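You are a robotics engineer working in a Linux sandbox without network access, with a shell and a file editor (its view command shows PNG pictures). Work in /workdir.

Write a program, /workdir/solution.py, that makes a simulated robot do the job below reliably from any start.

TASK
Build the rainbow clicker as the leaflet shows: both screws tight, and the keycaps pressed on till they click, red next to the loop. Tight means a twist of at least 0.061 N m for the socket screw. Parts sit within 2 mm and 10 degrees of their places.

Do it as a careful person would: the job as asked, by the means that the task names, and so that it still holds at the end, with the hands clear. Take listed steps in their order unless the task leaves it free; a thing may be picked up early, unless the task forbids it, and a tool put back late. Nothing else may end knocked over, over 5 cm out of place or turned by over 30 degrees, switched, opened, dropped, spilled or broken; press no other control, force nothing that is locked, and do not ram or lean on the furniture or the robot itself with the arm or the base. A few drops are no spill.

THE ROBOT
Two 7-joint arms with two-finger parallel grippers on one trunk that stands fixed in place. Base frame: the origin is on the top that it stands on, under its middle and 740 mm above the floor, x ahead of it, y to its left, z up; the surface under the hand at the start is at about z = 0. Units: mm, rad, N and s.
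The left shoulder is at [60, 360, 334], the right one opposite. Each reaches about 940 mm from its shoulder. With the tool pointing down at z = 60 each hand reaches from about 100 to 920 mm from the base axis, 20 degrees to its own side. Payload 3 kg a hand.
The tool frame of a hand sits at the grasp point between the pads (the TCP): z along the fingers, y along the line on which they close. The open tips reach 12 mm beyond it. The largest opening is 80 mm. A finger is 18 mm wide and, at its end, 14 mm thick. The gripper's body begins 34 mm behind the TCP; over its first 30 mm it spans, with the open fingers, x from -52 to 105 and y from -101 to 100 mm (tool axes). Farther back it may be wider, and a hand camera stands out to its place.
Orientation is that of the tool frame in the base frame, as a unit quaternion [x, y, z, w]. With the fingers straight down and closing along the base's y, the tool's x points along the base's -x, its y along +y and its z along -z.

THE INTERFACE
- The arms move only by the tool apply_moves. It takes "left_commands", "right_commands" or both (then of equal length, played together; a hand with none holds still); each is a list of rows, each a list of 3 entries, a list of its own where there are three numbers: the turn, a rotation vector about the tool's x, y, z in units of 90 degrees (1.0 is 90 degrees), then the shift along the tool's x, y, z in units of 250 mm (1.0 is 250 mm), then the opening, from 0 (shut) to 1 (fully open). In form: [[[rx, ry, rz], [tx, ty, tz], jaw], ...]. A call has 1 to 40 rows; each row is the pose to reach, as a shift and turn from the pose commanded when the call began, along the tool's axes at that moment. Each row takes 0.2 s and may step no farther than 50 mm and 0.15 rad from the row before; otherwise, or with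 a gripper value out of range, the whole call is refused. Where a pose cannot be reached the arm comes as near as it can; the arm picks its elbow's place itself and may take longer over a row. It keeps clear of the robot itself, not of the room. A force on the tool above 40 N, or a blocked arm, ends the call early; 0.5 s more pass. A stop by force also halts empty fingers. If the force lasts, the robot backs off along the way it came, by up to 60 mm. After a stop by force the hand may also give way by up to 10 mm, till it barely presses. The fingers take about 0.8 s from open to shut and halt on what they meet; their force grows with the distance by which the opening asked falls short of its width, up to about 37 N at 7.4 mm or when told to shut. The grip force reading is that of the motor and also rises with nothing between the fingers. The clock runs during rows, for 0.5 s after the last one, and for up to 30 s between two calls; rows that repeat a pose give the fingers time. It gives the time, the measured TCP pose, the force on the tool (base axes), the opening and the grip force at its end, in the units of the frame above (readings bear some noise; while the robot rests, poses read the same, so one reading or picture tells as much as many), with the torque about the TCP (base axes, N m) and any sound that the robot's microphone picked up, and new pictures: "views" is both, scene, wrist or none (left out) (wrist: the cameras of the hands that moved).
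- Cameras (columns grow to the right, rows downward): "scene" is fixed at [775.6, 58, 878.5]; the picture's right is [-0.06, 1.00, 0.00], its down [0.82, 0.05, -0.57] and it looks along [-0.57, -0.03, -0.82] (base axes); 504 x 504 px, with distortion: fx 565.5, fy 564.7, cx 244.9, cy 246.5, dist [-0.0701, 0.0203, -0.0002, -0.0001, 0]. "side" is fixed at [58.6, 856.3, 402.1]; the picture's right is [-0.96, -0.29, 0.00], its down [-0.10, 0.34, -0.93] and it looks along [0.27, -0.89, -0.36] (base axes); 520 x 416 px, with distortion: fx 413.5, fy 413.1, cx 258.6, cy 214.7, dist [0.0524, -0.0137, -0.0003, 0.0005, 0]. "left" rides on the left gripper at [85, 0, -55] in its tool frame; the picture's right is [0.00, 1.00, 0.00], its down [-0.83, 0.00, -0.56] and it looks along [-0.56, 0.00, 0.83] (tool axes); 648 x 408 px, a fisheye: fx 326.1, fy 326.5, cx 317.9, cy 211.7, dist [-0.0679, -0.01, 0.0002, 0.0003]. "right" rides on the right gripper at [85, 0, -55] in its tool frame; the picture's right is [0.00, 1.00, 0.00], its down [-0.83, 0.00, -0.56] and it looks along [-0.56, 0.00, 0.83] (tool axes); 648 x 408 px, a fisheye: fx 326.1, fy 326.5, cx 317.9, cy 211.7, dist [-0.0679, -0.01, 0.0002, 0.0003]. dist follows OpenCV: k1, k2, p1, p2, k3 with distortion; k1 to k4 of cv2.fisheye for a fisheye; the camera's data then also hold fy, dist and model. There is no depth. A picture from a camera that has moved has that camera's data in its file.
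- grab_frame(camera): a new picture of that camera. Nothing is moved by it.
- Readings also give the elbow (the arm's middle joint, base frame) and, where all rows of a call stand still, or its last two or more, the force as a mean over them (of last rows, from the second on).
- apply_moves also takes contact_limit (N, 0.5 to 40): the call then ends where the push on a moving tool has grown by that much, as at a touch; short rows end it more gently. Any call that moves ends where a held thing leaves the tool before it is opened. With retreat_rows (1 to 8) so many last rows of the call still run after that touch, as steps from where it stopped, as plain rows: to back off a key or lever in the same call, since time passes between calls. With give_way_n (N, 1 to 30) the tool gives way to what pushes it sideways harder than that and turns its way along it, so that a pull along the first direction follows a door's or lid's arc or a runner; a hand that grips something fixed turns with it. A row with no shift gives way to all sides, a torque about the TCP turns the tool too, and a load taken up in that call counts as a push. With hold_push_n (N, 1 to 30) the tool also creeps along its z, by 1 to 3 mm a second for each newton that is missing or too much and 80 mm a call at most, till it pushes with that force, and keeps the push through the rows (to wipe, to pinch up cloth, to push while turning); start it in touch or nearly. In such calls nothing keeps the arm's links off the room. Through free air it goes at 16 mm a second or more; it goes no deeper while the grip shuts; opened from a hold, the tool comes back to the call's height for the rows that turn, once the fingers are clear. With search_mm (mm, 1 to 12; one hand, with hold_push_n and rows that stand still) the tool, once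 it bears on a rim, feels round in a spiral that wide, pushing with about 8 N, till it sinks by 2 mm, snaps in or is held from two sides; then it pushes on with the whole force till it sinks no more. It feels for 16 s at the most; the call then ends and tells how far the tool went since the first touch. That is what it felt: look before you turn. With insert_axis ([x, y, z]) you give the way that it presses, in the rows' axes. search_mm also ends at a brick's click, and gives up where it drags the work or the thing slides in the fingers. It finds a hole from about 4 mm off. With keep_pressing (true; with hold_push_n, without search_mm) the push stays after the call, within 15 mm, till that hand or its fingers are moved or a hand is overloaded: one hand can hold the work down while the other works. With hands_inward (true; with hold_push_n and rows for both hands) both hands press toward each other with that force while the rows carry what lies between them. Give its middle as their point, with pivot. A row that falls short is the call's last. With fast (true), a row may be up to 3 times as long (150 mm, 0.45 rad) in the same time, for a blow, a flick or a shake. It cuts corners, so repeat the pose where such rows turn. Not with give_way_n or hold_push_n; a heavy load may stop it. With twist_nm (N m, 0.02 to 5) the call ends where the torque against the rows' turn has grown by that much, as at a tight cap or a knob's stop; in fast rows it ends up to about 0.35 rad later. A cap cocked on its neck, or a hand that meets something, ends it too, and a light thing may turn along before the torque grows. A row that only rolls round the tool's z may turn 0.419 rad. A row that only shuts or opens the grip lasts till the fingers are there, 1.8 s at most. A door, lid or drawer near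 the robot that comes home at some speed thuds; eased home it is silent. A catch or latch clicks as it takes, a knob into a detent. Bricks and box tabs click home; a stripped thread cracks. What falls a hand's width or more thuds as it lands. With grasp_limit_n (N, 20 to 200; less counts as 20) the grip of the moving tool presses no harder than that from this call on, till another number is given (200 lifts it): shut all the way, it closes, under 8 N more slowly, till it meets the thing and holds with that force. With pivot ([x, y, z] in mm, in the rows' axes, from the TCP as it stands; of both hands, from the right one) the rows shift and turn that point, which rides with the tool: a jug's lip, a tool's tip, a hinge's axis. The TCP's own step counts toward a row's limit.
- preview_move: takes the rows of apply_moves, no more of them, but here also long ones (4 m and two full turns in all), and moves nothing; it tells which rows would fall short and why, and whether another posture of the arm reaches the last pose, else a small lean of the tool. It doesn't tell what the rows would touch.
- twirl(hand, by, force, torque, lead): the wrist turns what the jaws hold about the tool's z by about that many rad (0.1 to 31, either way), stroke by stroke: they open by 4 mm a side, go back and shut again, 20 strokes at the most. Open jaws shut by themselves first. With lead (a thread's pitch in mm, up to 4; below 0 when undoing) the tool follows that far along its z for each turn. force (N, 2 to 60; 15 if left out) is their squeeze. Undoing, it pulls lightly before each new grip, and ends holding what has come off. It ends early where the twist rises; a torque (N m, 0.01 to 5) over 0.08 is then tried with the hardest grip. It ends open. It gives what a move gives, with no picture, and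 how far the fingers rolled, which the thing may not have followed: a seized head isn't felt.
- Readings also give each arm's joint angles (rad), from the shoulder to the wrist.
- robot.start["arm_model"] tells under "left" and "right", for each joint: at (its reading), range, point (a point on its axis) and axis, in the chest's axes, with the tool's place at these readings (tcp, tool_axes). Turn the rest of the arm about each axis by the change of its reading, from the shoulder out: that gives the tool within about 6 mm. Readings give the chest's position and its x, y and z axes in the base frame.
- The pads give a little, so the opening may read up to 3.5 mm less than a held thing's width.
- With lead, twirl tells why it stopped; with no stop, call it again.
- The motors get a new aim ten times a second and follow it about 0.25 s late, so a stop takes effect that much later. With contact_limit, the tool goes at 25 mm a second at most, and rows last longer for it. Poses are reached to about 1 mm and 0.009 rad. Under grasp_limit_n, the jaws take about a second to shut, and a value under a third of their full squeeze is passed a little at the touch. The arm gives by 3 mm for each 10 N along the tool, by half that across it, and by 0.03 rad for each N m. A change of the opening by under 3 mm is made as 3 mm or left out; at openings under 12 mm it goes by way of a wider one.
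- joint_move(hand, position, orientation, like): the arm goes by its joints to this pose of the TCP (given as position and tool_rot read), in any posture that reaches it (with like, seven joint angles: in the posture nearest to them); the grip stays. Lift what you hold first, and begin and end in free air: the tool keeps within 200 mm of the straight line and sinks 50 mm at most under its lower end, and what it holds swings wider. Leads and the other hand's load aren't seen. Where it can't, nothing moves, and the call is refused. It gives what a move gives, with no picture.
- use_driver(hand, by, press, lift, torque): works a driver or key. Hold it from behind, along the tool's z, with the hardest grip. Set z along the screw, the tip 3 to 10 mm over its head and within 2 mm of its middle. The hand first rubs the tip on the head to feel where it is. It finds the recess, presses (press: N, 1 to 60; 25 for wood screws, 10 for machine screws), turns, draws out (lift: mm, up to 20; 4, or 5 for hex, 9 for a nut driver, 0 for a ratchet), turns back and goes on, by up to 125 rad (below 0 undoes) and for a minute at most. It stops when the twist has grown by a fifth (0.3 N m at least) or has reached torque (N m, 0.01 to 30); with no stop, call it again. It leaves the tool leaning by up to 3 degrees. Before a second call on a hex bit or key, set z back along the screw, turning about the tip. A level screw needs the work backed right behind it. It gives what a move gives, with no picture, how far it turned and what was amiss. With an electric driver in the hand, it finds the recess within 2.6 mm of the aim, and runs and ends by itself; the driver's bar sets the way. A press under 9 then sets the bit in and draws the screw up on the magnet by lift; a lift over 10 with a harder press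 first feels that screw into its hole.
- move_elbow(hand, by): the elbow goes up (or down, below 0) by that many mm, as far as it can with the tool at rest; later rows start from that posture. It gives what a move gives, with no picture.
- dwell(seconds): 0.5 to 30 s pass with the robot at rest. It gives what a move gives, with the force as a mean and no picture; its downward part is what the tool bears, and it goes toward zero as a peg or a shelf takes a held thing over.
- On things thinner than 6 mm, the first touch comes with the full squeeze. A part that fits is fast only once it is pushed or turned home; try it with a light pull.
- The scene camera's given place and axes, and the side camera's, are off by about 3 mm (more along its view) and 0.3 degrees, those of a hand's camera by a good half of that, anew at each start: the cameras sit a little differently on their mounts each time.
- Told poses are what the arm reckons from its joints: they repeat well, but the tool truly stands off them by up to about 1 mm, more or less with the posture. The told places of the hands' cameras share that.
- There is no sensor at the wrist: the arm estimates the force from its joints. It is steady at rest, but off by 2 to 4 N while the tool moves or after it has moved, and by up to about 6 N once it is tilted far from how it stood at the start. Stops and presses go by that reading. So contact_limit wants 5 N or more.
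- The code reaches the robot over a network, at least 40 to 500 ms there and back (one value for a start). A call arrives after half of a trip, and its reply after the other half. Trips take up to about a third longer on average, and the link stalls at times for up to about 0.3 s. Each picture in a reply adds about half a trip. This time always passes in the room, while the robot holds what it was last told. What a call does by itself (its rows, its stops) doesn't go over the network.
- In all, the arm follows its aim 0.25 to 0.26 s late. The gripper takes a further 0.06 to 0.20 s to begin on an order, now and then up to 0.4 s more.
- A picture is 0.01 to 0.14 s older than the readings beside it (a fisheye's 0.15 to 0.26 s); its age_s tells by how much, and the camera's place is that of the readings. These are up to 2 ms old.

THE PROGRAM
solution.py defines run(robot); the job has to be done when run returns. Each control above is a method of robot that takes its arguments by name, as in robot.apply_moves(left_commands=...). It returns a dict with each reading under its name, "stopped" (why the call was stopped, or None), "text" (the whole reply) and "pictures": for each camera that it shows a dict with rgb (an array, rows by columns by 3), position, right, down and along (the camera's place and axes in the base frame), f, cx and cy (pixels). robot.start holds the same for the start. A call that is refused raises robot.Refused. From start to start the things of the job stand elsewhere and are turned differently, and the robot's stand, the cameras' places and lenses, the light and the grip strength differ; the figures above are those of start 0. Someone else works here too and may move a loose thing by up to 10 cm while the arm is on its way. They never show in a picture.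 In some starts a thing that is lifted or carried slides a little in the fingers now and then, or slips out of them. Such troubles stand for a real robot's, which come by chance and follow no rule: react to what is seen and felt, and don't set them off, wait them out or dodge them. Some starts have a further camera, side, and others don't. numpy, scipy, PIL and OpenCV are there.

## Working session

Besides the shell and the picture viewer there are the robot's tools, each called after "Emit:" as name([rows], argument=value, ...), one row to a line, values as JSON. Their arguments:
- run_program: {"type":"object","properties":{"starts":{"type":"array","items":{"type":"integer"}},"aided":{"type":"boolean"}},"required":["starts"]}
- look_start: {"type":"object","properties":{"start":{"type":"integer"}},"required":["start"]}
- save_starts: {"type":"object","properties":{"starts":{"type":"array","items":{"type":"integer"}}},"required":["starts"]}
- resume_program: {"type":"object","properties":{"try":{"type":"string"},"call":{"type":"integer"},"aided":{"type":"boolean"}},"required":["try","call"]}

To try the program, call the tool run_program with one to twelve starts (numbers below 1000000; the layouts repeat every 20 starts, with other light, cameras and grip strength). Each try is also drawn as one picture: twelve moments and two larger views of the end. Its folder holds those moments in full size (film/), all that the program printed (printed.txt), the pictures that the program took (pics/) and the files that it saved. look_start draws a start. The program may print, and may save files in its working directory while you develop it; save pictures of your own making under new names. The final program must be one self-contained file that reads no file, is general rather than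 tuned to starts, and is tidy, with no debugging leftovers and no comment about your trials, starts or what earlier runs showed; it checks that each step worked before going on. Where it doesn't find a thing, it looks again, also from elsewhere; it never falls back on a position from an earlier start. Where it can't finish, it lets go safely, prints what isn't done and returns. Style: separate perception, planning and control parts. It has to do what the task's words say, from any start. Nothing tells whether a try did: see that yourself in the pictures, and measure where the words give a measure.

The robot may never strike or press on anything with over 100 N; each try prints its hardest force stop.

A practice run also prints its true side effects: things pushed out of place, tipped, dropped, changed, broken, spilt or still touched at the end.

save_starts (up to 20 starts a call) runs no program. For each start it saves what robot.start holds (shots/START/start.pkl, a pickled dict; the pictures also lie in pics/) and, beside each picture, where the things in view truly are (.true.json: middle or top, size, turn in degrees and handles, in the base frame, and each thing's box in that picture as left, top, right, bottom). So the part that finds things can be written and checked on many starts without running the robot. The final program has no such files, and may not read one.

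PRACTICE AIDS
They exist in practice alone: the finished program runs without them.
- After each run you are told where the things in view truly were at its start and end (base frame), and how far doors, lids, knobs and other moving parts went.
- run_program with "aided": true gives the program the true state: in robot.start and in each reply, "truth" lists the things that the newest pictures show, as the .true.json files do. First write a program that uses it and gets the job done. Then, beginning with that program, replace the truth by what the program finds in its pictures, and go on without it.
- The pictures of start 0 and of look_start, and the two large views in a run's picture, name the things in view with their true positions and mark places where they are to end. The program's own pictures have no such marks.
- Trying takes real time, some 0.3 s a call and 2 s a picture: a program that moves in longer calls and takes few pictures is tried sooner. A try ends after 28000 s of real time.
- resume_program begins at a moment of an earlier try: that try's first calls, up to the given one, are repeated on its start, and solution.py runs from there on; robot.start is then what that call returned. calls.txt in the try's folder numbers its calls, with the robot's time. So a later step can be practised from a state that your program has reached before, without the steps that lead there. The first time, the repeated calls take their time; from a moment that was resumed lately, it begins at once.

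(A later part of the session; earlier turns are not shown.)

```bash
cd /workdir && cat src/5_handling.py; cat dev/hooks.py
```

```text
# ======================================================================================
# Planning: looks, grasps and where to put things
# ======================================================================================

RELEASE_TILTS = np.array([0, 15, -15, 30, -29, 44]) * DEG
GRASP_TILTS = np.r_[RELEASE_TILTS, np.array([48, 52, 57, 60]) * DEG]


def stroke_angle(sixths):
    """The turn that takes a screw on by so many sixths of a turn, with the play of the key in its socket."""
    return (60 * sixths + 9) * DEG


def spins(kind):
    """The turns about its own axis under which a part stays the same."""
    return [Pose(R=leaning(angle)) for angle in np.linspace(0, 2 * np.pi, kind.faces or 18, endpoint=False)]


def closing_lines(part, wanted=None):
    """Directions along which the fingers can close on a part, each with a cost and the point to close on."""
    kind, pose, axis = part.kind, part.pose, part.pose.R[:, 2]
    if kind.faces or (wanted is None and abs(axis[2]) > 0.9):
        across = [(pose @ spin).R[:, 1] for spin in spins(kind)]
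    else:
        across = np.outer((1, -1), unit(cross(axis, UP if wanted is None else cross(axis, wanted))))
    return [(0, line, pose(kind.waist)) for line in across] + [(30, sign * axis, part.place) for sign in (1, -1)]


def squeezed(kind, held):
    """A part's pose in the hand once the fingers have centred it and turned it square to them."""
    sideways = np.array([0.0, 1.0, 0.0])
    _, line, point = max(closing_lines(Part(kind, held), sideways), key=lambda entry: entry[1] @ sideways)
    return Pose(point * [1, 0, 1], turn(swing(line, sideways))) @ held.shifted(-point)


def landing(kind, tilt):
    """The cost of letting go of a part at a tilt, with the work that then remains, and the tilt it will rest at."""
    rests = kind.rests[kind is DRIVER:]
    fall, rest = min((abs(tilt / DEG - rest), rest) for rest in rests)
    return (1 if kind.faces else 0.4) * (fall + 2 * max(fall - 25, 0) + 120 * rests.index(rest)), rest


def release_costs(kind, axis):
    """For each tilt of the hand, the cost of letting go of a part whose axis lies so in it."""
    return np.array([landing(kind, np.arccos(np.clip(axis @ (np.sin(tilt), 0, -np.cos(tilt)), -1, 1)))[0]
                     for tilt in RELEASE_TILTS])


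def stances(part, skews=(0,)):
    """Tool poses that have a part between the pads, each with the cost of taking it so and laying it down."""
    for cost, line, point in closing_lines(part):
        slope, yaw = np.arcsin(np.clip(line[2], -1, 1)), np.arctan2(-line[0], line[1])
        rolls = np.unique(np.round(np.clip(slope, -0.4, 0.4) * np.array([0, 0.5, 1]), 1))
        for skew, roll, tilt in lattice(skews, rolls, GRASP_TILTS):
            askew = np.hypot(skew, slope - roll)
            if askew < 0.85:
                axes = turn(UP * (yaw + skew)) @ turn([roll, 0, 0]) @ tool_axes(0, tilt)
                on_pad = np.array([-11.5 * tilt, 0, FINGERTIP]) - 10 * np.array([-np.sin(tilt), 0, np.cos(tilt)])
                tool = Pose(point - axes @ on_pad, axes)
                gripped = squeezed(part.kind, tool.inverse @ part.pose).R[:, 2]
                yield (cost + 60 * askew + 100 * max(0, askew - 0.5) + 6 * abs(tilt) + 150 * max(0, tilt - 45 * DEG)
                       + release_costs(part.kind, gripped).min()), tool


class Handling:
    """Works out the options for seeing, taking and putting down parts."""

    def __init__(self, planner):
        self.planner, self.world = planner, planner.world
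        self.failures, self.handicaps = [], dict.fromkeys(HANDS, 0)

    def doubt(self, tool):
        """The extra cost of a tool pose that has failed before."""
        return 30 * sum(norm(tool.p - failed.p) < 10 and (tool.R * failed.R).sum() > 2.85 for failed in self.failures)

    def looks(self, point, earlier=(), but=(), tilts=(15, 30, 45, 0, 60, -15)):
        """Options for seeing a point from close by, and from another side than the earlier views."""
        obstacles = self.world.obstacles(but)
        floors = [box.moved(Pose(UP * LITTER)) for box in self.world.floors]
        room, body = Boxes(floors + self.world.obstacles()), hand_body(80)
        obstacles = [box for box in obstacles if box.distance(point) > 3]
        found = []
        for yaw, tilt, far, aside in lattice(np.arange(0, 360, 30), tilts, [1, 1.4, 2], [0, -45, 45]):
            axes = tool_axes(yaw * DEG, tilt * DEG)
            sight = axes @ np.array([-65, aside, 110]) * far
            pose = Pose(point - sight - axes @ CAMERA_PLACE, axes)
            apart = min([norm(swing(unit(sight), unit(point - view.camera.p))) for view in earlier], default=1)
            slant = norm(swing(unit(sight), -UP))
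            cost = 40 * (far - 1) + 90 * ramp(apart, 0.85, 0.2) + 50 * ramp(slant, 0.6, 1.2) + 5 * slant
            if base_gap(pose, 80) > 4 and room.gap(body, pose, 12) >= 12:
                found.append((cost + self.doubt(pose), pose))
        eyes = np.reshape([pose(CAMERA_PLACE) for _, pose in found], (-1, 3))
        return [Option(cost + 100 * blind, hand, [pose], 80.0) for hand in HANDS
                for (cost, pose), blind in zip(found, self.world.hidden(point, eyes, obstacles))]

    def overviews(self, hand, yaw, tilt):
        """Options for seeing the case and the top plate together."""
        loads = [(part.kind, part.held) for part in self.world.parts if part.held]
        room, body = self.planner.room(hand, litter=LITTER * len(loads)), hand_body(80, *sum(loads, ()))
        for aside, far, along in lattice([0, -0.3, 0.3], [180, 220, 270], [0, -60, 60]):
            axes = tool_axes(yaw + aside, tilt)
            pose = Pose(self.world.kit([along, 45, 16]) - axes @ (CAMERA_PLACE + far * unit([-1.0, 0, 2])), axes)
            if room.gap(body, pose) > 15:
                yield Option(30 * abs(aside) + 0.2 * far + 0.1 * abs(along), hand, [pose], 80.0)

    def touches(self, point, hands, opening):
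        """Options for setting the fingertips down on a point of the clicker."""
        for hand, quarter in itertools.product(hands, range(4)):
            tool = Pose(point + UP * FINGERTIP, tool_axes(self.world.case.yaw + quarter * np.pi / 2))
            yield Option(10 * (quarter % 2), hand, [tool.shifted(UP * 25), tool], opening)

    @staticmethod
    def hover(part, grasp, opening):
        """The pose from which a hand comes down to a grasp, aslant where an arm's base is in the way; or None."""
        back, top = unit(UP - grasp.R[:, 1] * grasp.R[2, 1]), part.pose(part.kind.corners)[:, 2].max()
        for slant in (0, 15, 30):
            above = grasp.shifted(back * (top + 26 - grasp.p[2]) - slant * grasp.R[:, 2])
            if all(base_gap(pose, opening) > 2 for pose in [grasp, *between(grasp, above, reach=6)]):
                return above
        return None

    def approach(self, part, tool, room, rise=0.0):
        """A way down to a grasp, which may be raised by up to `rise`: cost, poses and opening, or None."""
        across = tool.inverse(part.pose(part.kind.corners))[:, 1]
        span, shut = 2 * np.abs(across).max(), np.ptp(across)
        back = unit(UP - tool.R[:, 1] * tool.R[2, 1])
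        least = 0.7 if rise else -0.5
        for play, cost in ((12, 0), (6, 12)):
            if span + play > 80:
                continue
            bodies = [hand_body(round(opening)) for opening in np.linspace(span + play, shut, 3)]
            risen = 0.0
            while risen <= rise:
                grasp = tool.shifted(back * risen)
                gap = min(room.gap(body, grasp, 4) for body in bodies)
                if gap >= least:
                    above = self.hover(part, grasp, span + play)
                    if above and all(room.gap(bodies[0], pose, 1) > 0.5 for pose in between(grasp, above, reach=6)):
                        return cost + 1.5 * risen + 2 * (4 - gap) + self.doubt(grasp), [above, grasp], span + play
                    break
                risen += np.clip(least + 0.05 - gap, 0.3, 3)
        return None

    def final_grasps(self, part, fees):
        """Options for taking a part in a hold in which it is built in. `fees` has the cost of each hand and hold."""
        room = Boxes(self.world.floors + self.world.obstacles([part]))
        for hold in part.kind.holds:
            tools = [part.pose @ spin @ hold.inverse for spin in spins(part.kind)]
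            if not part.kind.faces:
                tools = [min(tools, key=lambda tool: tool.R[2, 2])]
            for cost, *way in filter(None, (self.approach(part, tool, room) for tool in tools)):
                yield from (Option(cost + fees[hand, hold] - min(fees.values()), hand, *way)
                            for hand in HANDS if (hand, hold) in fees)

    def interim_grasps(self, part):
        """Options for taking a part in order to lay it down where it is easier to get, the likeliest first.

        Where there is little room, the part lies toward the pads' edges, or one finger rakes it in.
        """
        room, size = Boxes(self.world.floors + self.world.obstacles([part])), part.kind.width
        shifts = lattice((5.5 + size / 4) * np.array([0, -0.4, 0.4, -0.7, 0.7, -1, 1]), [0, -14, 14, -24, 24], [0])
        extras = 300 / size * (shifts[:, 0] / shifts[:, 0].max()) ** 2 + 2 * np.abs(shifts[:, 1])
        trials = [(cost + extra, tool.shifted(tool.levelled().R @ shift))
                  for cost, tool in stances(part, np.arange(-45, 46, 15) * DEG) for shift, extra in zip(shifts, extras)]
        for cost, tool in sorted(trials, key=lambda trial: trial[0] + self.doubt(trial[1])):
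            way = base_gap(tool) > 0 and self.approach(part, tool, room, rise=11)
            if not way:
                continue
            extra, poses, opening = way
            overhang = np.abs(poses[1].inverse(part.place) - UP * (FINGERTIP - 9))[[0, 2]].max() - 5.5
            taken = Part(part.kind, None, held=squeezed(part.kind, poses[1].inverse @ part.pose))
            for hand in HANDS:
                if overhang < 0.45 * size and next(self.planner.postures(hand, poses), None) is not None:
                    fee = min(self.least_cost(self.homings(hand, taken, 0)), 250) if part.kind is DRIVER else 0
                    yield Option(100 + cost + extra + 12 * max(0, overhang) + fee, hand, poses, opening)

    def shoves(self, part):
        """Options for pushing the mat by its near edge, so that a part on it comes away from an arm's base."""
        kit, room = self.world.kit, Boxes(self.world.floors + self.world.obstacles())
        side = np.sign(kit.inverse(part.place)[0])
        for along, quarter, hand in itertools.product(range(0, 181, 20), range(4), HANDS):
            place = kit([side * along, MAT[0][1] - (20, 14)[quarter % 2], FINGERTIP + 2 - MAT_THICKNESS])
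            tool = Pose(place, tool_axes(kit.yaw + quarter * np.pi / 2))
            poses = [tool.shifted(UP * 35), tool, tool.shifted(30 * kit.R[:, 1])]
            if all(room.gap(hand_body(1), pose, 2) > 1.5 for pose in between(*poses[:2], reach=10)):
                yield Option(self.doubt(tool) - 0.2 * along, hand, poses, 1.0)

    def least_cost(self, options):
        """The cost, with that of the arm's posture, of the best option that can be reached."""
        least = np.inf
        for option in sorted(options, key=lambda option: option.cost):
            if option.cost < least - 5:
                strains = map(self.planner.chains[option.hand].strain, self.planner.postures(option.hand, option.poses))
                least = min(least, option.cost + min(strains, default=np.inf))
        return least

    def fees(self, kind, tasks):
        """What a part's task costs, for each hand and hold that can do it."""
        fees = {(hand, hold): self.least_cost(tasks(hand, Part(kind, None, held=hold))) + self.handicaps[hand] + extra
                for hand in HANDS for hold, extra in zip(kind.holds, (0, 50, 55))}
        return {way: fee for way, fee in fees.items() if fee < np.inf}

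    def clearings(self, part, count=10):
        """Level free places to lay a part down, each with a cost."""
        places = lattice(np.arange(150, 480, 15), np.arange(-360, 361, 15), [0])
        places[:, 2] = self.world.floor(places)
        radius = norm(part.kind.corners - part.kind.middle, axis=1).max()
        room = Boxes(self.world.obstacles([part])).distances(places + 8 * UP).min(1) - radius
        level = np.ptp(self.world.floor(places[:, None] + ring(min(radius, 40) + 16, 0)), axis=1) < 0.1
        costs = norm((places - [350, 0, 0]) * [0.07, 0.02, 0], axis=1) + 0.4 * np.maximum(0, 45 - room)
        costs[~level | (room < 10)] = np.inf
        for _ in range(count):
            best = costs.argmin()
            if costs[best] < np.inf:
                yield costs[best], places[best]
                costs[norm(places - places[best], axis=1) < 60] = np.inf

    def releases(self, hand, part, opening, fees):
        """Options for laying a held part down so that a hand can then take it in its final hold."""
        kind, room = part.kind, self.planner.room(hand)
        body, empty = hand_body(opening + 10, kind, part.held), hand_body(opening + 10)
        costs = release_costs(kind, part.held.R[:, 2]) + 6 * np.abs(RELEASE_TILTS)
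        for (cost, place), yaw in itertools.product(self.clearings(part), np.arange(0, 360, 30) * DEG):
            onward = {}
            for index in np.argsort(costs)[:3]:
                axes = tool_axes(yaw, RELEASE_TILTS[index]) @ part.held.R
                pose = kind.standing(kind.posed(place, axes), place[2] + 0.7)
                tool = pose @ part.held.inverse
                drop = max(0.0, 1.0 - room.gap(empty, tool, 1))
                poses = [tool.shifted(UP * (drop + 30)), tool.shifted(UP * drop)]
                if drop < 10 and min(room.gap(body, step, 1) for step in between(*poses, reach=10)) > 0.3:
                    rest = landing(kind, pose.tilt)[1]
                    if rest not in onward:
                        onward[rest] = self.regrasp_cost(kind, pose, rest, place[2], fees)
                    yield Option(cost + costs[index] + 2 * drop + onward[rest] + self.doubt(poses[1]), hand, poses)

    def regrasp_cost(self, kind, pose, rest, floor, fees):
        """What the next grasp will cost once a part let go in this pose has come to rest at a tilt."""
        heading = np.arctan2(pose.R[1, 2], pose.R[0, 2])
        axes = leaning(heading, rest * DEG)
        if rest % 180 == 0:
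            axes = turn(swing(pose.R[:, 2], axes[:, 2])) @ pose.R
        part = Part(kind, kind.standing(kind.posed(pose(kind.middle), axes), floor))
        if rest == kind.rests[0]:
            return min(self.least_cost(self.final_grasps(part, fees)), 200)
        room, tools = Boxes(self.world.floors + self.world.obstacles()), list(stances(part))
        least = min(cost for cost, _ in tools)
        ways = [(cost - least, self.approach(part, tool, room, rise=9)) for cost, tool in tools if cost < least + 35]
        options = [Option(2 * extra, hand, *way[1:]) for extra, way in ways if way for hand in HANDS]
        return min(self.least_cost(options), 200)

    def placings(self, seat, hover, hand, part):
        """Options for bringing a held part to a seat in the case from that high above it."""
        small = [other for kind in STOCK for other in self.world.loose(kind)]
        room, body = self.planner.room(hand, [part, *small]), hand_body(round(part.kind.width + 8))
        for spin in spins(part.kind):
            tool = self.world.case @ seat @ spin @ part.held.inverse
            poses = [tool.shifted(UP * hover), tool]
            gap = min(room.gap(body, pose, 3) for pose in between(*poses, reach=8))
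            crosswise = abs(tool.R[:, 1] @ self.world.case.R[:, 0]) * (part.kind.faces == 4)
            if gap > -0.6:
                yield Option(25 * crosswise - 3 * gap + self.doubt(tool), hand, poses)

    def homings(self, hand, part, fuss=100):
        """Options for putting the held plate or screwdriver back. It costs `fuss` more if not turned as it was."""
        home, hover = self.world.kit @ Pose(PLATE_REST), 30
        if part.kind is DRIVER:
            home, hover = self.world.holder, HOLDER_HEIGHT + 26
        for option in self.placings(self.world.case.inverse @ home, hover, hand, part):
            option.cost += fuss * (norm(home.twist_to(option.poses[1] @ part.held)[3:]) > 0.1)
            yield option

    def strokes(self, socket, hand, driver):
        """Options for turning a screw: down into its socket, then round clockwise as far as the wrist allows."""
        room, body = self.planner.room(hand, self.world.loose(DRIVER)), hand_body(round(DRIVER.width))
        tip = self.world.case(socket)
        for yaw, steps in lattice(np.arange(0, 360, 15) * DEG, [4, 3, 2, 1]):
            angles = np.linspace(0, stroke_angle(steps), int(steps) + 1)
            poses = [Pose(tip, leaning(yaw - angle)) @ driver.held.inverse for angle in angles]
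            if all(base_gap(pose) > 2 and room.gap(body, pose) > 15 for pose in self.planner.onward(poses)):
                yield Option(130 / steps + self.doubt(poses[0]), hand, [poses[0].shifted(UP * 26)] + poses)


# ---- practice hooks
import pickle, time, sys, traceback
np.set_printoptions(precision=2, suppress=True, linewidth=200)
_log = open('log.txt', 'w'); _S = dict(t=0., n=0, truth=None, t0=time.time(), job=None)
def log(*a): print(f"{_S['t']:6.1f}", *[round(float(x), 2) if isinstance(x, (float, np.floating)) else x for x in a], file=_log, flush=True)
def P(p): return f"{p.p.round(2)} y{p.yaw/DEG:.1f} t{p.tilt/DEG:.1f}" if p else None
def hook(cls, name):
    def deco(f):
        g = getattr(cls, name) if cls else globals()[name]
        w = lambda *a, **k: f(g, *a, **k)
        setattr(cls, name, w) if cls else globals().__setitem__(name, w)
    return deco
@hook(Arm, 'play')
def _(f, s, *a, **k):
    r = f(s, *a, **k); _S['t'] = s.reply['time_s']
    if (r and 'torque' not in r) or s.reply.get('heard'): log('   STOP' if r else '   HEARD', s.hand, r and r.split('hand): ')[-1].split('; the comm')[0], s.reply.get('heard'), s.reading('contact_force'), s.width)
    return r
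@hook(Arm, 'look')
def _(f, s):
    if _S['t'] - _S.get('begun', 1e9) > 520: raise TimeoutError
    v = f(s); v.n = _S['n']; _S['n'] += 1; v.truth = _S['truth'] = s.reply.get('truth'); w = _S['job'].world
    pickle.dump(dict(pic=v.picture, hand=s.hand, p=s.pose.p, R=s.pose.R, width=s.width, mount=s.mount, gains=s.gains, truth=v.truth, t=_S['t'],
                     kit=w and (w.kit.p, w.kit.R), case=w and (w.case.p, w.case.R), q=s.joints, held=s.load and (s.load.kind.name, s.load.held.p, s.load.held.R)), open(f'v{v.n:03d}.pkl', 'wb'))
    return v
@hook(Arm, 'can_pass')
def _(f, s, poses):
    g = s.robot.preview_move; box = []
    class Spy:
        Refused = s.robot.Refused
        def preview_move(_, **k):
            try: box.append(g(**k))
            except Exception as e: box.append(dict(text=repr(e))); raise
            return box[-1]
    real = s.robot; s.robot = Spy()
    try: r = f(s, poses)
    finally: s.robot = real
    if not r: log('   preview no', s.hand, P(poses[-1]), len(poses[::-(len(poses) // 20 + 1)]), box[-1]['text'].split('(', 1)[-1][:90].replace('\n', ' ').replace('the arm would meet the ', ''))
    return r
@hook(Pilot, 'assume')
def _(f, s, arm, q):
    q0 = arm.joints; r = f(s, arm, q); _S['t'] = arm.reply['time_s']
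    if not r or np.abs(arm.joints - q).max() > 0.2: log('   POSTURE', arm.hand, r, q0, q, arm.joints)
    return r
@hook(Pilot, 'change_posture')
def _(f, s, o, q):
    t = _S['t']; r = f(s, o, q)
    if _S['t'] > t + 1: log('   change', r, f"{_S['t'] - t:.0f}s")
    return r
@hook(Pilot, 'take')
def _(f, s, options, what, *x):
    t = time.process_time(); o, a = f(s, options, what, *x); t = time.process_time() - t
    if not what.startswith(('see the kit', 'park', 'see the table')) or t > 3: log('  take', what, o.hand, f'c{o.cost:.0f}', P(o.poses[-1]), a.joints.round(1), f'cpu{t:.1f}')
    return o, a
@hook(Scout, '__init__')
def _(f, s, robot): f(s, robot); _S['job'] = s
_old = Setback.__init__
def _new(s, *a): _old(s, *a); log('SETBACK', *a, f"v{_S['n']-1}")
Setback.__init__ = _new
def T(kind, place):
    nm = {'switch': 'key switch', 'screw': 'socket screw', 'screwdriver': 'hex screwdriver', 'top plate': 'top plate'}.get(kind.name, 'keycap')
    ts = [t for t in _S['truth'] or [] if t['name'] == nm]
    if not ts: return ''
    t = min(ts, key=lambda t: norm(place - t['centre'])); return f"TRUE {(t['centre'] - place).round(1)} y{t['yaw']} t{t['tilt']}"
def C(kind, pose): return pose(UP * (kind.corners[:, 2].max() + kind.corners[:, 2].min()) / 2)
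@hook(None, 'fit_part')
def _(f, views, kind, place, world):
    r = f(views, kind, place, world); log('  fit', kind.name, [v.n for v in views], P(r[0]), f's{r[1]:.2f}', r[2], T(kind, C(kind, r[0]))); return r
@hook(Scout, 'learn_table')
def _(f, s):
    f(s); log('kit', P(s.world.kit), ' '.join(f'{p.kind.name[:3]}{p.place[:2].round()}{p.backing:.2f}' for p in s.world.parts))
_last = {}
@hook(None, 'align')
def _(f, views, shape, pose, *a, **k):
    r = f(views, shape, pose, *a, **k); fr = sys._getframe(2).f_code.co_name
    fr = sys._getframe(3).f_code.co_name if fr == 'refit' else fr
    if fr not in ('fit_part', 'examine', '<listcomp>', 'fit_plate', 'fit_driver', 'fit_case', 'best_near'):
        kind = next((k for k in [SWITCH, SCREW, TOP_PLATE, DRIVER] + CAPS if k.shape is shape), None)
        log('   ', fr, f'v{views[-1].n}', 'd', ((r.p - pose.p) @ views[-1].tool.levelled().R), (pose.twist_to(r)[3:] / DEG).round(1), f'ag{agreement(views, shape, r)[0]:.2f} es{edge_share(views, shape, r):.2f}', T(kind, C(kind, r)) if kind else '')
        pickle.dump((views[-1].n, fr, shape.solids, shape.marks, shape.pitch, r.p, r.R), open('fits.pkl', 'ab'))
    return r
@hook(None, 'fit_driver')
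def _(f, v, e):
    r = f(v, e); log('    fit_driver', f'v{v.n}', r and ((r.p - e.p) @ v.tool.levelled().R, (e.twist_to(r)[3:] / DEG).round(1), T(DRIVER, C(DRIVER, r)))); return r
@hook(Arm, 'press')
def _(f, s, depth):
    z = s.pose.p[2]; r = f(s, depth); log('    press', depth, 'went', z - s.pose.p[2], 'to', s.pose.p[2] - _S['job'].world.kit.p[2], s.reading('contact_force'), s.width); return r
@hook(Arm, 'grip')
def _(f, s, o):
    f(s, o)
    if o == 0: log('    grip', s.width, s.reading('contact_force'), s.reading('finger_force'))
KINDS = {k.name: k for k in [SWITCH, SCREW, TOP_PLATE, DRIVER] + CAPS}
def enc(x):
    if isinstance(x, Kind): return ('K', x.name)
    if isinstance(x, (Pose, Box, Part, World)): return ('O', type(x).__name__, {k: enc(v) for k, v in vars(x).items()})
    return [enc(v) for v in x] if isinstance(x, list) else x
def dec(x):
    if isinstance(x, tuple) and x[0] == 'K': return KINDS[x[1]]
    if isinstance(x, tuple) and x[0] == 'O': o = object.__new__(globals()[x[1]]); vars(o).update({k: dec(v) for k, v in x[2].items()}); return o
    return [dec(v) for v in x] if isinstance(x, list) else x
@hook(Job, 'attempt')
def _(f, s, step, **k):
    n = _S['step'] = _S.get('step', -1) + 1; arg = getattr(step, 'args', [''])[-1]
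    _S['t'] = max(a.reply['time_s'] for a in s.arms.values())
    log('STEP', n, getattr(step, 'func', step).__name__, getattr(arg, 'name', arg), f"real {time.time() - _S['t0']:.0f}")
    if s.world: pickle.dump(dict(step=n, t=_S['t'], world=enc(s.world), loop=s.loop_side, active=s.pilot.active, arms={h: (a.mount, a.gains, a.opening, bool(a.load)) for h, a in s.arms.items()}), open(f's{n}.pkl', 'wb'))
    _S['begun'] = _S['t']
    try: return f(s, step, **k)
    except Exception as e:
        log('GIVEUP', repr(e)); _S['begun'] = 1e9; _S['bad'] = _S.get('bad', 0) + 1; print('GIVEUP', n)
        if not isinstance(e, (Setback, TimeoutError)): log(traceback.format_exc())
        if _S['bad'] > 2: raise SystemExit
        for _ in range(3):
            with suppress(Setback):
                s.recover(None)
                if s.loaded: s.put_down(s.loaded)
                break
RESUME = None
@hook(Job, 'steps')
def _(f, s):
    steps = list(f(s))
    if RESUME:
        d = pickle.loads(RESUME[0]); s.world = dec(d['world']); s.loop_side = d['loop']; s.surveys = 1; _S['step'] = d['step'] - 1
        pl = Planner(s.chains, s.world); s.handling, s.pilot = Handling(pl), Pilot(s.arms, pl, d['active'])
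        for h, (m, g, o, l) in d['arms'].items():
            a = s.arms[h]; a.mount, a.gains, a.opening = m, g, o; a.load = next(p for p in s.world.parts if p.held) if l else None
        steps = steps[d['step']:RESUME[1]]
    return steps
@hook(None, 'run')
def _(f, robot):
    try: f(robot)
    except BaseException as e: log(traceback.format_exc()); print('CRASH', repr(e)[:150])
@hook(Scout, 'feel_case')
def _(f, s, hand):
    r = f(s, hand); log('  felt', hand, r, 'case z', s.world.case.p[2]); return r
@hook(None, 'loop_side')
def _(f, views, case):
    log('  loop', [round(edge_share(views, LOOP, case @ Pose([111 * side, 0, 0])), 2) for side in (-1, 1)]); return f(views, case)
@hook(Arm, 'spin')
def _(f, s, tip, angles, **k):
    c = _S['job'].world.case; a = c.inverse(s.pose(tip)); F = s.reading('contact_force'); y = s.pose; t = s.reading('torque')[2]
    r = f(s, tip, angles, **k)
    if 'twist_nm' in k: log('    spin', a.round(1), F[2], '->', c.inverse(s.pose(tip)).round(1), s.reading('contact_force').round(), 'tw', t, s.reading('torque')[2], 'by', s.turned_from(y), 'STOP' * r)
    return r
@hook(Job, 'measure_tip')
def _(f, s, arm, *a):
    h = arm.load.held; f(s, arm, *a); log('    tip', h.p, '->', arm.load.held.p)
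@hook(Arm, 'raise_elbow')
def _(f, s):
    q = s.joints; f(s); log('   elbow', q, s.joints)
@hook(Arm, 'press_till_click')
def _(f, s, way):
    r = f(s, way); log('    click', r, 'at', s.pose.p[2] - _S['job'].world.kit.p[2]); return r
@hook(None, 'screw_shows')
def _(f, v, c, seat):
    r = f(v, c, seat); log('    screw_shows', f'v{v.n}', r, T(SCREW, c(seat.p + UP * 8.4))); return r
@hook(None, 'fit_case')
def _(f, views, shape, e, **k):
    r = f(views, shape, e, **k); log('    fit_case', f'v{views[-1].n}', r and (e.twist_to(r)[[0, 1, 5]] / [1, 1, DEG]), r and f'ag{agreement(views, shape, r)[0]:.2f} es{edge_share(views, shape, r):.2f}')
    if r: pickle.dump((views[-1].n, 'measure_case', shape.solids, shape.marks, shape.pitch, r.p, r.R), open('fits.pkl', 'ab'))
    return r
```

```bash
cd /workdir && cat src/4_planning.py
```

```text
# ======================================================================================
# Planning: the model of the room
# ======================================================================================

BASE = Pose()
SWITCH_FRAMES = lattice([-155, -200, -245], [10, 65], [0])
SCREW_STANDS = lattice([-155, -205], [130], [0])
LITTER, OPEN_AIR, SHOULDER_ROOM = 14.0, 300.0, 146.0
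SIDE = {"left": 1, "right": -1}
OTHER = {"left": "right", "right": "left"}


class Boxes:
    """Several boxes, laid out for quick distance checks."""

    def __init__(self, boxes):
        self.p, self.R = np.array([b.pose.p for b in boxes]), np.array([b.pose.R for b in boxes])
        self.half, self.margin = np.array([b.half for b in boxes]), np.array([b.margin for b in boxes])

    def distances(self, points):
        local = np.einsum("nmi,mij->nmj", points[:, None] - self.p, self.R)
        return norm(np.maximum(np.abs(local) - self.half, 0), axis=2) - self.margin

    def gap(self, body, frame, most=20.0):
        """The least room between these boxes and those of a body in a frame; below 0 if they overlap."""
        centres = frame(body.p)
        near = self.distances(centres) - (norm(body.half, axis=1) + body.margin)[:, None] < most
        theirs, mine = np.nonzero(near)
        if not len(mine):
            return most
        pairs = [(centres[theirs], frame.R @ body.R[theirs], body.half[theirs]),
                 (self.p[mine], self.R[mine], self.half[mine])]
        nearest = [centres[theirs]]
        for p, R, half in pairs[::-1] * 2:
            local = np.clip(np.einsum("ni,nij->nj", nearest[-1] - p, R), -half, half)
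            nearest.append(p + np.einsum("nij,nj->ni", R, local))
        first, second = (R.transpose(0, 2, 1) for _, R, _ in pairs)
        axes = unit(np.hstack([first, second, (nearest[-1] - nearest[-2])[:, None],
                               cross(first[:, :, None], second[:, None]).reshape(-1, 9, 3)]) + 1e-7)
        apart = np.abs(np.einsum("nki,ni->nk", axes, pairs[0][0] - pairs[1][0]))
        for _, R, half in pairs:
            apart -= (np.abs(axes @ R) * half[:, None]).sum(2)
        return min(most, (apart.max(1) - body.margin[theirs] - self.margin[mine]).min())


class World:
    """What is known to stand where."""

    def __init__(self, kit, leaflet, cloths):
        self.kit, self.case, self.parts = kit, kit.shifted(UP * CASE_HEIGHT), []
        self.table = kit.p[2] - MAT_THICKNESS
        self.base_plates = [Box(BASE, (-104, 262 * side, -20), (155, 458 * side, 0)) for side in (-1, 1)]
        self.scenery = cloths + [Box(leaflet, (0, -LEAFLET_WIDTH / 2, 0),
                                     (150, LEAFLET_WIDTH / 2, LEAFLET_HEIGHT), 6)]
        self.robot = [Box(BASE, (-22, -22, -20), (22, 22, 25), 32), Box(BASE, (-120, -25, 40), (68, 25, 107), 6),
                      Box(Pose(UP * 107, leaning(np.pi, 17 * DEG)), (0, 0, 0), (0, 0, 700), 26)]
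        for side in (-1, 1):
            self.robot += [Box(BASE, (60, 360 * side, 0), (60, 360 * side, 340), 68),
                           Box(BASE, (-95, 265 * side, 0), (60, 455 * side, 40))]
        self.move_kit(kit)

    def move_kit(self, kit):
        """Puts the mat, with all that is on it, somewhere else."""
        for part in self.parts:
            if self.floors[1].distance(part.pose.p) < 16:
                part.pose = kit @ self.kit.inverse @ part.pose
        self.kit, self.holder = kit, kit @ Pose(HOLDER_PLACE)
        self.floors = [Box(BASE, (-2000, -2000, -500), (2000, 2000, self.table)), Box(kit, *MAT)]
        self.fixtures = ([Box(kit, at - (11, 11, 0), at + (11, 11, 2.5), 0.5) for at in SWITCH_FRAMES]
                         + [Box(kit, at - (5, 5, 0), at + (5, 5, 9), 1.4) for at in SCREW_STANDS]
                         + [Box(kit, (x - 4, 65, 0), (x + 4, 115, 9), 0.5) for x in (-52, 52)]
                         + [Box(kit, (-255, -58, -1), (-165, -38, 0)), Box(kit, (-64, -25, 0), (64, 25, 9), 0.5),
                            Box(kit, (-120, -10, 0), (120, 10, CASE_HEIGHT)),
                            Box(self.holder, (-11, -11, 0), (11, 11, HOLDER_HEIGHT), 1)])

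    def move_case(self, case):
        """Takes note of a new measurement of the case; if that is well off, the mat has slid."""
        if apart(case, self.kit) > 3:
            self.move_kit(case.shifted(-UP * CASE_HEIGHT))
        self.case = case
        for part in self.parts:
            if part.seat:
                part.pose = case @ part.seat

    @property
    def surface(self):
        """How far the top of the clicker's body, as built so far, lies above that of the case."""
        return PLATE_SEAT * len(self.seated(TOP_PLATE))

    @property
    def body(self):
        return Box(self.case, (-104, -19, -CASE_HEIGHT), (104, 19, self.surface))

    def loose(self, kind):
        return [part for part in self.parts if part.kind is kind and part.seat is None and part.held is None]

    def seated(self, kind):
        return [part for part in self.parts if part.kind is kind and part.seat]

    def neighbours(self, part):
        """The other small loose parts that lie close to a part."""
        return [other for kind in STOCK for other in self.loose(kind)
                if other is not part and norm(other.place - part.place) < 55]

    def floor(self, points, more=()):
        """The height of the table, the mat, the clicker or some more boxes at some places."""
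        height = np.full(np.shape(points)[:-1], self.table)
        for box in [*self.floors[1:], self.body, *more]:
            over = (np.abs(box.pose.inverse(points))[..., :2] < box.half[:2]).all(-1)
            height = np.where(over, np.maximum(height, box.pose.p[2] + box.half[2]), height)
        return height

    def blinds(self, kind, paint):
        """Boxes round the known things that could be taken for a part by this paint."""
        boxes = self.scenery + self.robot + (self.fixtures if paint not in PAINTS else [])
        alike = {"stem": ("stem", "blue"), "blue": ("stem", "blue")}.get(paint, [paint])
        for part in self.parts:
            if part.held is None and (part.seat or (part.kind is not kind and part.kind.width > kind.width)):
                solids = zip(part.kind.boxes(part.pose, 1 if part.measured else 3), part.kind.shape.solids)
                boxes += [box for box, (own, _) in solids if own in alike or paint not in PAINTS]
        return boxes

    def swallows(self, kind, pose):
        corners = pose(kind.middle + 0.85 * (kind.corners - kind.middle))
        return (corners[:, 2] < self.floor(corners) - 0.5).any()

    def bears(self, kind, pose, floor):
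        """Whether a part can lie in this pose on a floor of that height."""
        return abs(self.floor(pose(kind.middle)) - floor) < 0.1 and not self.swallows(kind, pose)

    def props(self, kind, pose):
        """Whether a part in this pose touches two things that could hold it up."""
        others = [part for part in self.parts if part.kind is kind and norm(part.place - pose(kind.middle)) < 8]
        body = Boxes(kind.boxes(BASE))
        near = [box for box in self.floors + self.obstacles(others) if box.distance(pose(kind.corners)).min() < 20]
        return sum(Boxes([box]).gap(body, pose) < 1.5 for box in near) >= 2 and not self.swallows(kind, pose)

    def uneven(self, place):
        """Whether there is a step or a fixture near a place that a part could lean on."""
        heights = self.floor(place + ring(16, 0))
        return np.ptp(heights) > 1.5 or any(box.distance(place) < 16 for box in self.fixtures + self.scenery)

    def obstacles(self, but=()):
        """Boxes round all that stands on the table. A screwdriver not seen elsewhere is taken to be at home."""
        boxes = self.scenery + self.robot + self.fixtures + [self.body]
        if not any(part.kind is DRIVER and (part.held or part.measured) for part in [*self.parts, *but]):
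            boxes += DRIVER.boxes(self.holder, 4)
        for part in self.parts:
            if part.held is None and part not in but:
                boxes += part.kind.boxes(part.pose, 0.3 if part.seat else 1 if part.measured else 4)
        return boxes

    def hidden(self, eye, points, boxes=None):
        return np.any([box.hides(eye, points) for box in boxes or self.scenery + self.robot], 0)


# ======================================================================================
# Planning: arms and routes
# ======================================================================================

# The middles of the camera and of the palm's ends and centre.
HAND_POINTS = np.array([(77, 0, -76), (0, -58, -76), (0, 0, -76), (0, 58, -76)])
# Short and long moves of the shoulder and the elbow in all directions.
JOINT_STEPS = np.vstack([size * unit(lattice(*[(-1, 0, 1)] * 4, [0], [0], [0])) for size in (0.12, 0.3, 0.6, 1.0)])


class Chain:
    """The joints of one arm."""

    def __init__(self, model, chest):
        self.zero = np.array(model["at"])
        self.low, self.high = np.array(model["range"]).T
        self.points, self.axes = chest(model["point"]), unit(model["axis"] @ chest.R.T)
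        self.tool = chest @ Pose(model["tcp"], turn(turn_vector(np.transpose(model["tool_axes"]))))

    def forward(self, joints):
        """The tool's pose, and a point and the direction of each joint's axis."""
        R, p, points, axes = np.eye(3), np.zeros(3), [], []
        for point, axis, angle in zip(self.points, self.axes, joints - self.zero):
            points.append(R @ point + p)
            axes.append(R @ axis)
            R = R @ turn(axis * angle)
            p = points[-1] - R @ point
        return Pose(p, R) @ self.tool, np.array(points), np.array(axes)

    def spare(self, joints):
        """How far the joint that is nearest to a limit stands from it."""
        return np.minimum(joints - self.low, self.high - joints).min()

    def height(self, joints):
        """How high the hand is, or the room that the wrist needs below it."""
        tool, points, _ = self.forward(joints)
        return min(tool.p[2], points[4, 2] - 160)

    def fold_gap(self, joints):
        """How far the wrist and the hand are from where the robot stops them short of their own shoulder."""
        tool, points, axes = self.forward(joints)
        wrist = [tool(-240 * UP), points[4] + 57 * axes[5], points[4] - 57 * axes[5]]
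        offsets = np.vstack([*wrist, tool(HAND_POINTS)]) - points[1]
        return norm(offsets - np.outer(np.clip(offsets @ axes[1], -83, 83), axes[1]), axis=1).min() - 120

    def strain(self, joints):
        """How awkward a posture is: a twisted or straight wrist, a stretched or folded arm, a joint near its limit."""
        return (25 * ramp(abs(joints[4]), 0.6, 1.6) + 12 * ramp(abs(joints[5]), 0.4, 0.1) + 4 * abs(joints[2])
                + 30 * ramp(joints[3], 2.1, 0.8) + 40 * ramp(self.fold_gap(joints), 30, 0)
                + np.interp(self.spare(joints), (0.03, 0.12, 0.3), (45, 6, 0)))

    def swivel(self, joints):
        """How far the elbow stands out of the upright plane through the shoulder and the wrist."""
        _, points, _ = self.forward(joints)
        return abs((points[3] - points[0]) @ unit(cross(UP, points[4] - points[0])))

    def solve(self, target, joints, steps=8, easing=0):
        """Joints near the given ones that reach the target, or None.

        In the first `easing` steps the elbow also moves to keep joints off their limits.
        """
        for step in range(steps):
            tool, points, axes = self.forward(joints)
            error = np.r_[(target.p - tool.p) / 300, cv2.Rodrigues(target.R @ tool.R.T)[0][:, 0]]
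            if step >= easing and norm(error) < 2e-3:
                return joints
            jacobian = np.vstack([cross(axes, tool.p - points).T / 300, axes.T])
            inverse = jacobian.T @ np.linalg.inv(jacobian @ jacobian.T + 1e-3 * np.eye(6))
            change = inverse @ error
            if step < easing:
                wish = ramp(joints - self.low, 0.5, 0) - ramp(self.high - joints, 0.5, 0)
                wish[2] -= 0.3 * joints[2]
                change += 0.4 * (wish - inverse @ (jacobian @ wish))
            joints = np.clip(joints + change / max(1, norm(change) / 0.6), self.low, self.high)
        return None

    def follow(self, poses, joints):
        """The joints along a run of close poses, or None if one of them comes to a limit."""
        track, least = [], min(0.03, self.spare(joints) - 0.02)
        for pose in poses:
            reached = self.solve(pose, joints)
            if reached is None or self.spare(reached) < least or np.abs(reached - joints).max() > 0.6:
                return None
            track.append(joints := reached)
        return track

    def postures(self, target):
        """Ways to reach a pose: with the wrist behind the hand and, near the shoulder, beyond it."""
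        out = target([0, 0, -207]) - self.points[0]
        if norm(out) > 805:
            return
        aim = np.arctan2(out[1], out[0]) * np.sign(self.axes[0, 2])
        wrists = [(0.0, 0.6)] + ([(2.5, -0.3), (-2.5, -0.3), (1.4, 0.3), (-1.4, 0.3)] if norm(out[:2]) < 320 else [])
        for roll, bend in wrists:
            seed = np.array([aim, 0.2, 0.0, 2.5, roll, bend, -0.8])
            tool, _, axes = self.forward(seed)
            spin = turn_vector(target.R @ tool.R.T @ turn(swing(target.R[:, 2], tool.R[:, 2])))
            seed[6] += spin @ target.R[:, 2] * (axes[6] @ tool.R[:, 2])
            joints = self.solve(target, seed, steps=24, easing=16)
            if joints is not None and self.spare(joints) > 0.04:
                yield joints

    def balls(self, joints):
        """Centres and radii of balls that cover the arm from the hand to the shoulder."""
        tool, points, _ = self.forward(joints)
        centres = np.vstack([tool([[0, 0, -135], [0, 0, -205]]), np.linspace(points[4], points[3], 6),
                             np.linspace(points[2], points[1], 4)])
        return centres, np.r_[55, 60, 65, [75] * 9]


@lru_cache(maxsize=None)
def hand_body(opening, kind=None, held=None):
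    """The boxes of a hand, and of the part that it holds, in the tool's frame."""
    camera = Pose(CAMERA_PLACE, turn([0, -34 * DEG, 0]))
    return Boxes(finger_boxes(BASE, opening) + (kind.boxes(held) if kind else []) + [
        palm_box(BASE), Box(BASE, (-32, -101, -110), (32, 101, -60), 1),
        Box(BASE, (-52, -25, -79), (-27, 25, -45), 0.5), Box(BASE, (20, -12, -100), (88, 12, -68), 1),
        Box(camera, (-8, -14, -25), (19.5, 14, -3), 1)])


@lru_cache(maxsize=None)
def hand_outline(opening):
    """The outermost points of the fingers, the camera, the palm and the block behind it."""
    return np.vstack([box.points() for box in finger_boxes(BASE, opening)] + [
        lattice([109], [-12, 0, 12], [-69]), lattice([96], [-12, 0, 12], [-50]),
        lattice([-11, 11], [-100, 100], [-38, -104]), lattice([-22, 22], np.linspace(-93, 93, 9), [-48, -104]),
        lattice([-52], [-18, 18], [-45, -100, -151])])


def from_base(points):
    """The level way from the axis of the nearer arm's base to some points."""
    return (points - np.where(points[..., 1:2] > 0, [65.7, 353.6, 0], [65.7, -353.6, 0])) * [1, 1, 0]


def base_gap(tool, opening=24):
    """How far a hand is from where the robot stops it short of an arm's base."""
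    points = tool(hand_outline(round(opening)))
    radii = np.interp(points[:, 2], (22, 33, 146, 160, 200), (83, 97, 97, 88, 78))
    return (norm(from_base(points), axis=1) - radii).min()


def between(start, end, long_way=False, reach=45.0, twist=0.14):
    """Close poses from one tool pose up to another. The long way turns round the other way."""
    leans = [swing(-UP, pose.R[:, 2]) for pose in (start, end)]
    first, last = (turn(-lean) @ pose.R for lean, pose in zip(leans, (start, end)))
    yaw = Pose(R=last @ first.T).yaw
    yaw -= long_way * np.copysign(2 * np.pi, yaw)
    count = int(max(norm(end.p - start.p) / reach, (abs(yaw) + norm(leans[1] - leans[0])) / twist)) + 1
    return [Pose(start.p + (end.p - start.p) * share,
                 turn(leans[0] + (leans[1] - leans[0]) * share) @ turn(UP * yaw * share) @ first)
            for share in np.arange(1, count + 1) / count]


def raised(pose, height):
    return pose.shifted(UP * max(0.0, height - pose.p[2]))


def inward(pose, way):
    """A pose moved toward the middle of the table, by that much at most."""
    shift = ([400, 0, 0] - pose.p) * [1, 1, 0]
    return pose.shifted(shift * min(1, way / (norm(shift) + 1e-9)))


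def parking(hand):
    return Pose([380, 540 * SIDE[hand], 430], tool_axes(0))


@dataclass(eq=False)
class Option:
    """One way to do something: a hand goes to the first of the poses, then on through the others."""
    cost: float
    hand: str
    poses: list
    opening: float = None


@dataclass(eq=False)
class Route:
    """Legs of close poses, then postures that the arm goes to by its joints."""
    legs: list
    postures: tuple = ()


class Planner:
    """Finds ways for one arm through the world while the other is parked."""

    def __init__(self, chains, world):
        self.chains, self.world = chains, world
        self.parked, self.usual = {}, {hand: next(chain.postures(parking(hand))) for hand, chain in chains.items()}
        for hand, chain in chains.items():
            centres, radii = chain.balls(self.usual[hand])
            self.parked[hand] = [Box(BASE, c, c, r) for c, r in zip(centres, [*radii[:-1], SHOULDER_ROOM])]
            self.parked[hand] += [Box(BASE, centres[-1], centres[-1] - UP * 180, 84),
                                  Box(parking(hand), (-52, -101, -110), (113, 101, 12), 10)]

    def room(self, hand, but=(), litter=0.0):
        """What is in a hand's way, with the floors raised by the height of `litter` that nobody has seen."""
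        floors = [box.moved(Pose(UP * litter)) for box in self.world.floors]
        return Boxes(floors + self.world.obstacles(but) + self.parked[OTHER[hand]])

    def track(self, hand, poses, joints, room, leeway=0.0):
        """The joints along a run of close poses, if the arm's links get through it freely."""
        track = min(map(base_gap, poses)) > min(0, base_gap(poses[0])) - 1 and self.chains[hand].follow(poses, joints)
        if track and all(self.link_gap(hand, step, room) >= leeway for step in track):
            return track
        return None

    def link_gap(self, hand, joints, room):
        centres, radii = self.chains[hand].balls(joints)
        return min(self.chains[hand].fold_gap(joints), *(room.distances(centres[:7]).min(1) - radii[:7]))

    @staticmethod
    def clears(poses, ends, body, room):
        """Whether a hand keeps its distance along some poses. Near the ends, as much as it has there will do."""
        ends = [(end.p, room.gap(body, end) - 0.5) for end in ends]
        return all(room.gap(body, pose, 10) >= min(10, *(gap + 0.1 * norm(pose.p - end) for end, gap in ends))
                   for pose in poses)

    @staticmethod
    def onward(poses):
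        return [poses[0]] + [p for a, b in zip(poses, poses[1:]) for p in between(a, b, twist=0.3)]

    def postures(self, hand, poses):
        """The postures from which an arm can go through the poses."""
        if min(map(base_gap, poses)) < 1.5:
            return
        room = self.room(hand)
        for joints in self.chains[hand].postures(poses[0]):
            if self.track(hand, self.onward(poses), joints, room) is not None:
                yield joints

    def detours(self, hand, start, goal):
        """Corners of ways from the start to the goal, lowest first."""
        yield []
        lowest = max(start.p[2], goal.p[2])
        heights = [lowest + 1] + [h for h in (100, 160, 240, 340, 430) if h > lowest + 20]
        for height in heights:
            yield [raised(start, height), raised(goal, height)]
        for height in [h for h in heights if h > 150]:
            ends = [raised(inward(pose, 100), height) for pose in (start, goal)]
            yield ends
            for axes in (goal.R, start.R, tool_axes(0)):
                yield [ends[0], Pose([400, 100 * SIDE[hand], height], axes), ends[1]]

    def trace(self, hand, stops, joints, body, room, long_way=False, posture=None):
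        """The legs between some stops and the joints at the last, if the arm gets there freely and near a posture."""
        spans = [(a, b, long_way and index == max(0, len(stops) - 3))
                 for index, (a, b) in enumerate(zip(stops, stops[1:]))]
        path = stops[:1] + [pose for span in spans for pose in between(*span, twist=0.3)]
        track = self.track(hand, path, joints, room, min(0, self.link_gap(hand, joints, room)) - 3)
        if not track or (posture is not None and np.abs(track[-1] - posture)[3:].max() > 1.1):
            return None
        poses = (pose for span in spans for pose in between(*span, reach=15))
        if not self.clears(poses, (stops[0], stops[-1]), body, room):
            return None
        return [between(*span) for span in spans], track[-1]

    def passable(self, hand, postures, body, room):
        """Whether an arm gets freely from each of some postures to the next by its joints."""
        steps = np.vstack([np.linspace(a, b, int(np.abs(b - a)[:6].max() / 0.06) + 8)
                           for a, b in zip(postures, postures[1:])])
        leeway = min(0, self.link_gap(hand, steps[0], room)) - 3
        poses = (self.chains[hand].forward(step)[0] for step in steps)
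        return (self.clears(poses, [next(poses)], body, room)
                and all(self.link_gap(hand, step, room) > leeway for step in steps[::-2]))

    def routes(self, option, posture, start, joints, body):
        """Free routes to an option's first pose, from which the arm can go on through the others."""
        hand, goal = option.hand, option.poses[0]
        room = self.room(hand, litter=LITTER)
        for corners, long_way in itertools.product(self.detours(hand, start, goal), (False, True)):
            way = self.trace(hand, [start, *corners, goal], joints, body, room, long_way, posture)
            if way and self.track(hand, self.onward(option.poses), way[1], self.room(hand), -3):
                yield Route(way[0])

    def unfolding(self, hand, joints, body, room, height):
        """Postures from a given one on that gain height and room, up to one with the hand at a height; or None."""
        chain, postures = self.chains[hand], [joints]

        def gain(posture):
            return (min(chain.height(posture), height) + 2 * min(chain.fold_gap(posture), 60)
                    - 20 * norm(posture - postures[-1]))

        while chain.height(postures[-1]) < height - 30:
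            steps = sorted((step for step in postures[-1] + JOINT_STEPS if chain.spare(step) > 0.01), key=gain)[:-60:-1]
            postures.append(next((step for step in steps if self.passable(hand, [postures[-1], step], body, room)), None))
            if postures[-1] is None or len(postures) > 5:
                return None
        return postures

    def ascents(self, hand, pose, joints, body, room):
        """Routes up into the open air. Where a straight lift falls short, the arm unfolds for the rest."""
        tops = [raised(inward(pose, way), OPEN_AIR) for way in (0, 160)]
        lifts = [pose.shifted(UP * rise) for rise in (100, 60, 25)] + [pose @ Pose(-UP * 80), pose]
        for corner in tops + lifts:
            way = self.trace(hand, [pose, corner], joints, body, room)
            for height in (OPEN_AIR, OPEN_AIR + 120) if way else ():
                postures = self.unfolding(hand, way[1], body, room, height)
                if postures:
                    yield Route(way[0], postures)

    def changes(self, option, posture, start, joints, body):
        """Routes that rise into the open air and come down in the posture for the option's first pose.

        Near the shoulder the wrist has no room to turn over, so these also lead by way of the parking place.
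        """
        hand = option.hand
        room = self.room(hand, litter=LITTER)
        falls = list(itertools.islice(self.ascents(hand, option.poses[0], posture, body, room), 4))
        for rise in self.ascents(hand, start, joints, body, room) if falls else ():
            for detour, fall in itertools.product(([], [self.usual[hand]]), falls):
                if self.passable(hand, [rise.postures[-1], *detour, fall.postures[-1]], body, room):
                    yield Route(rise.legs, rise.postures[1:] + detour + fall.postures[::-1])
                    break
```

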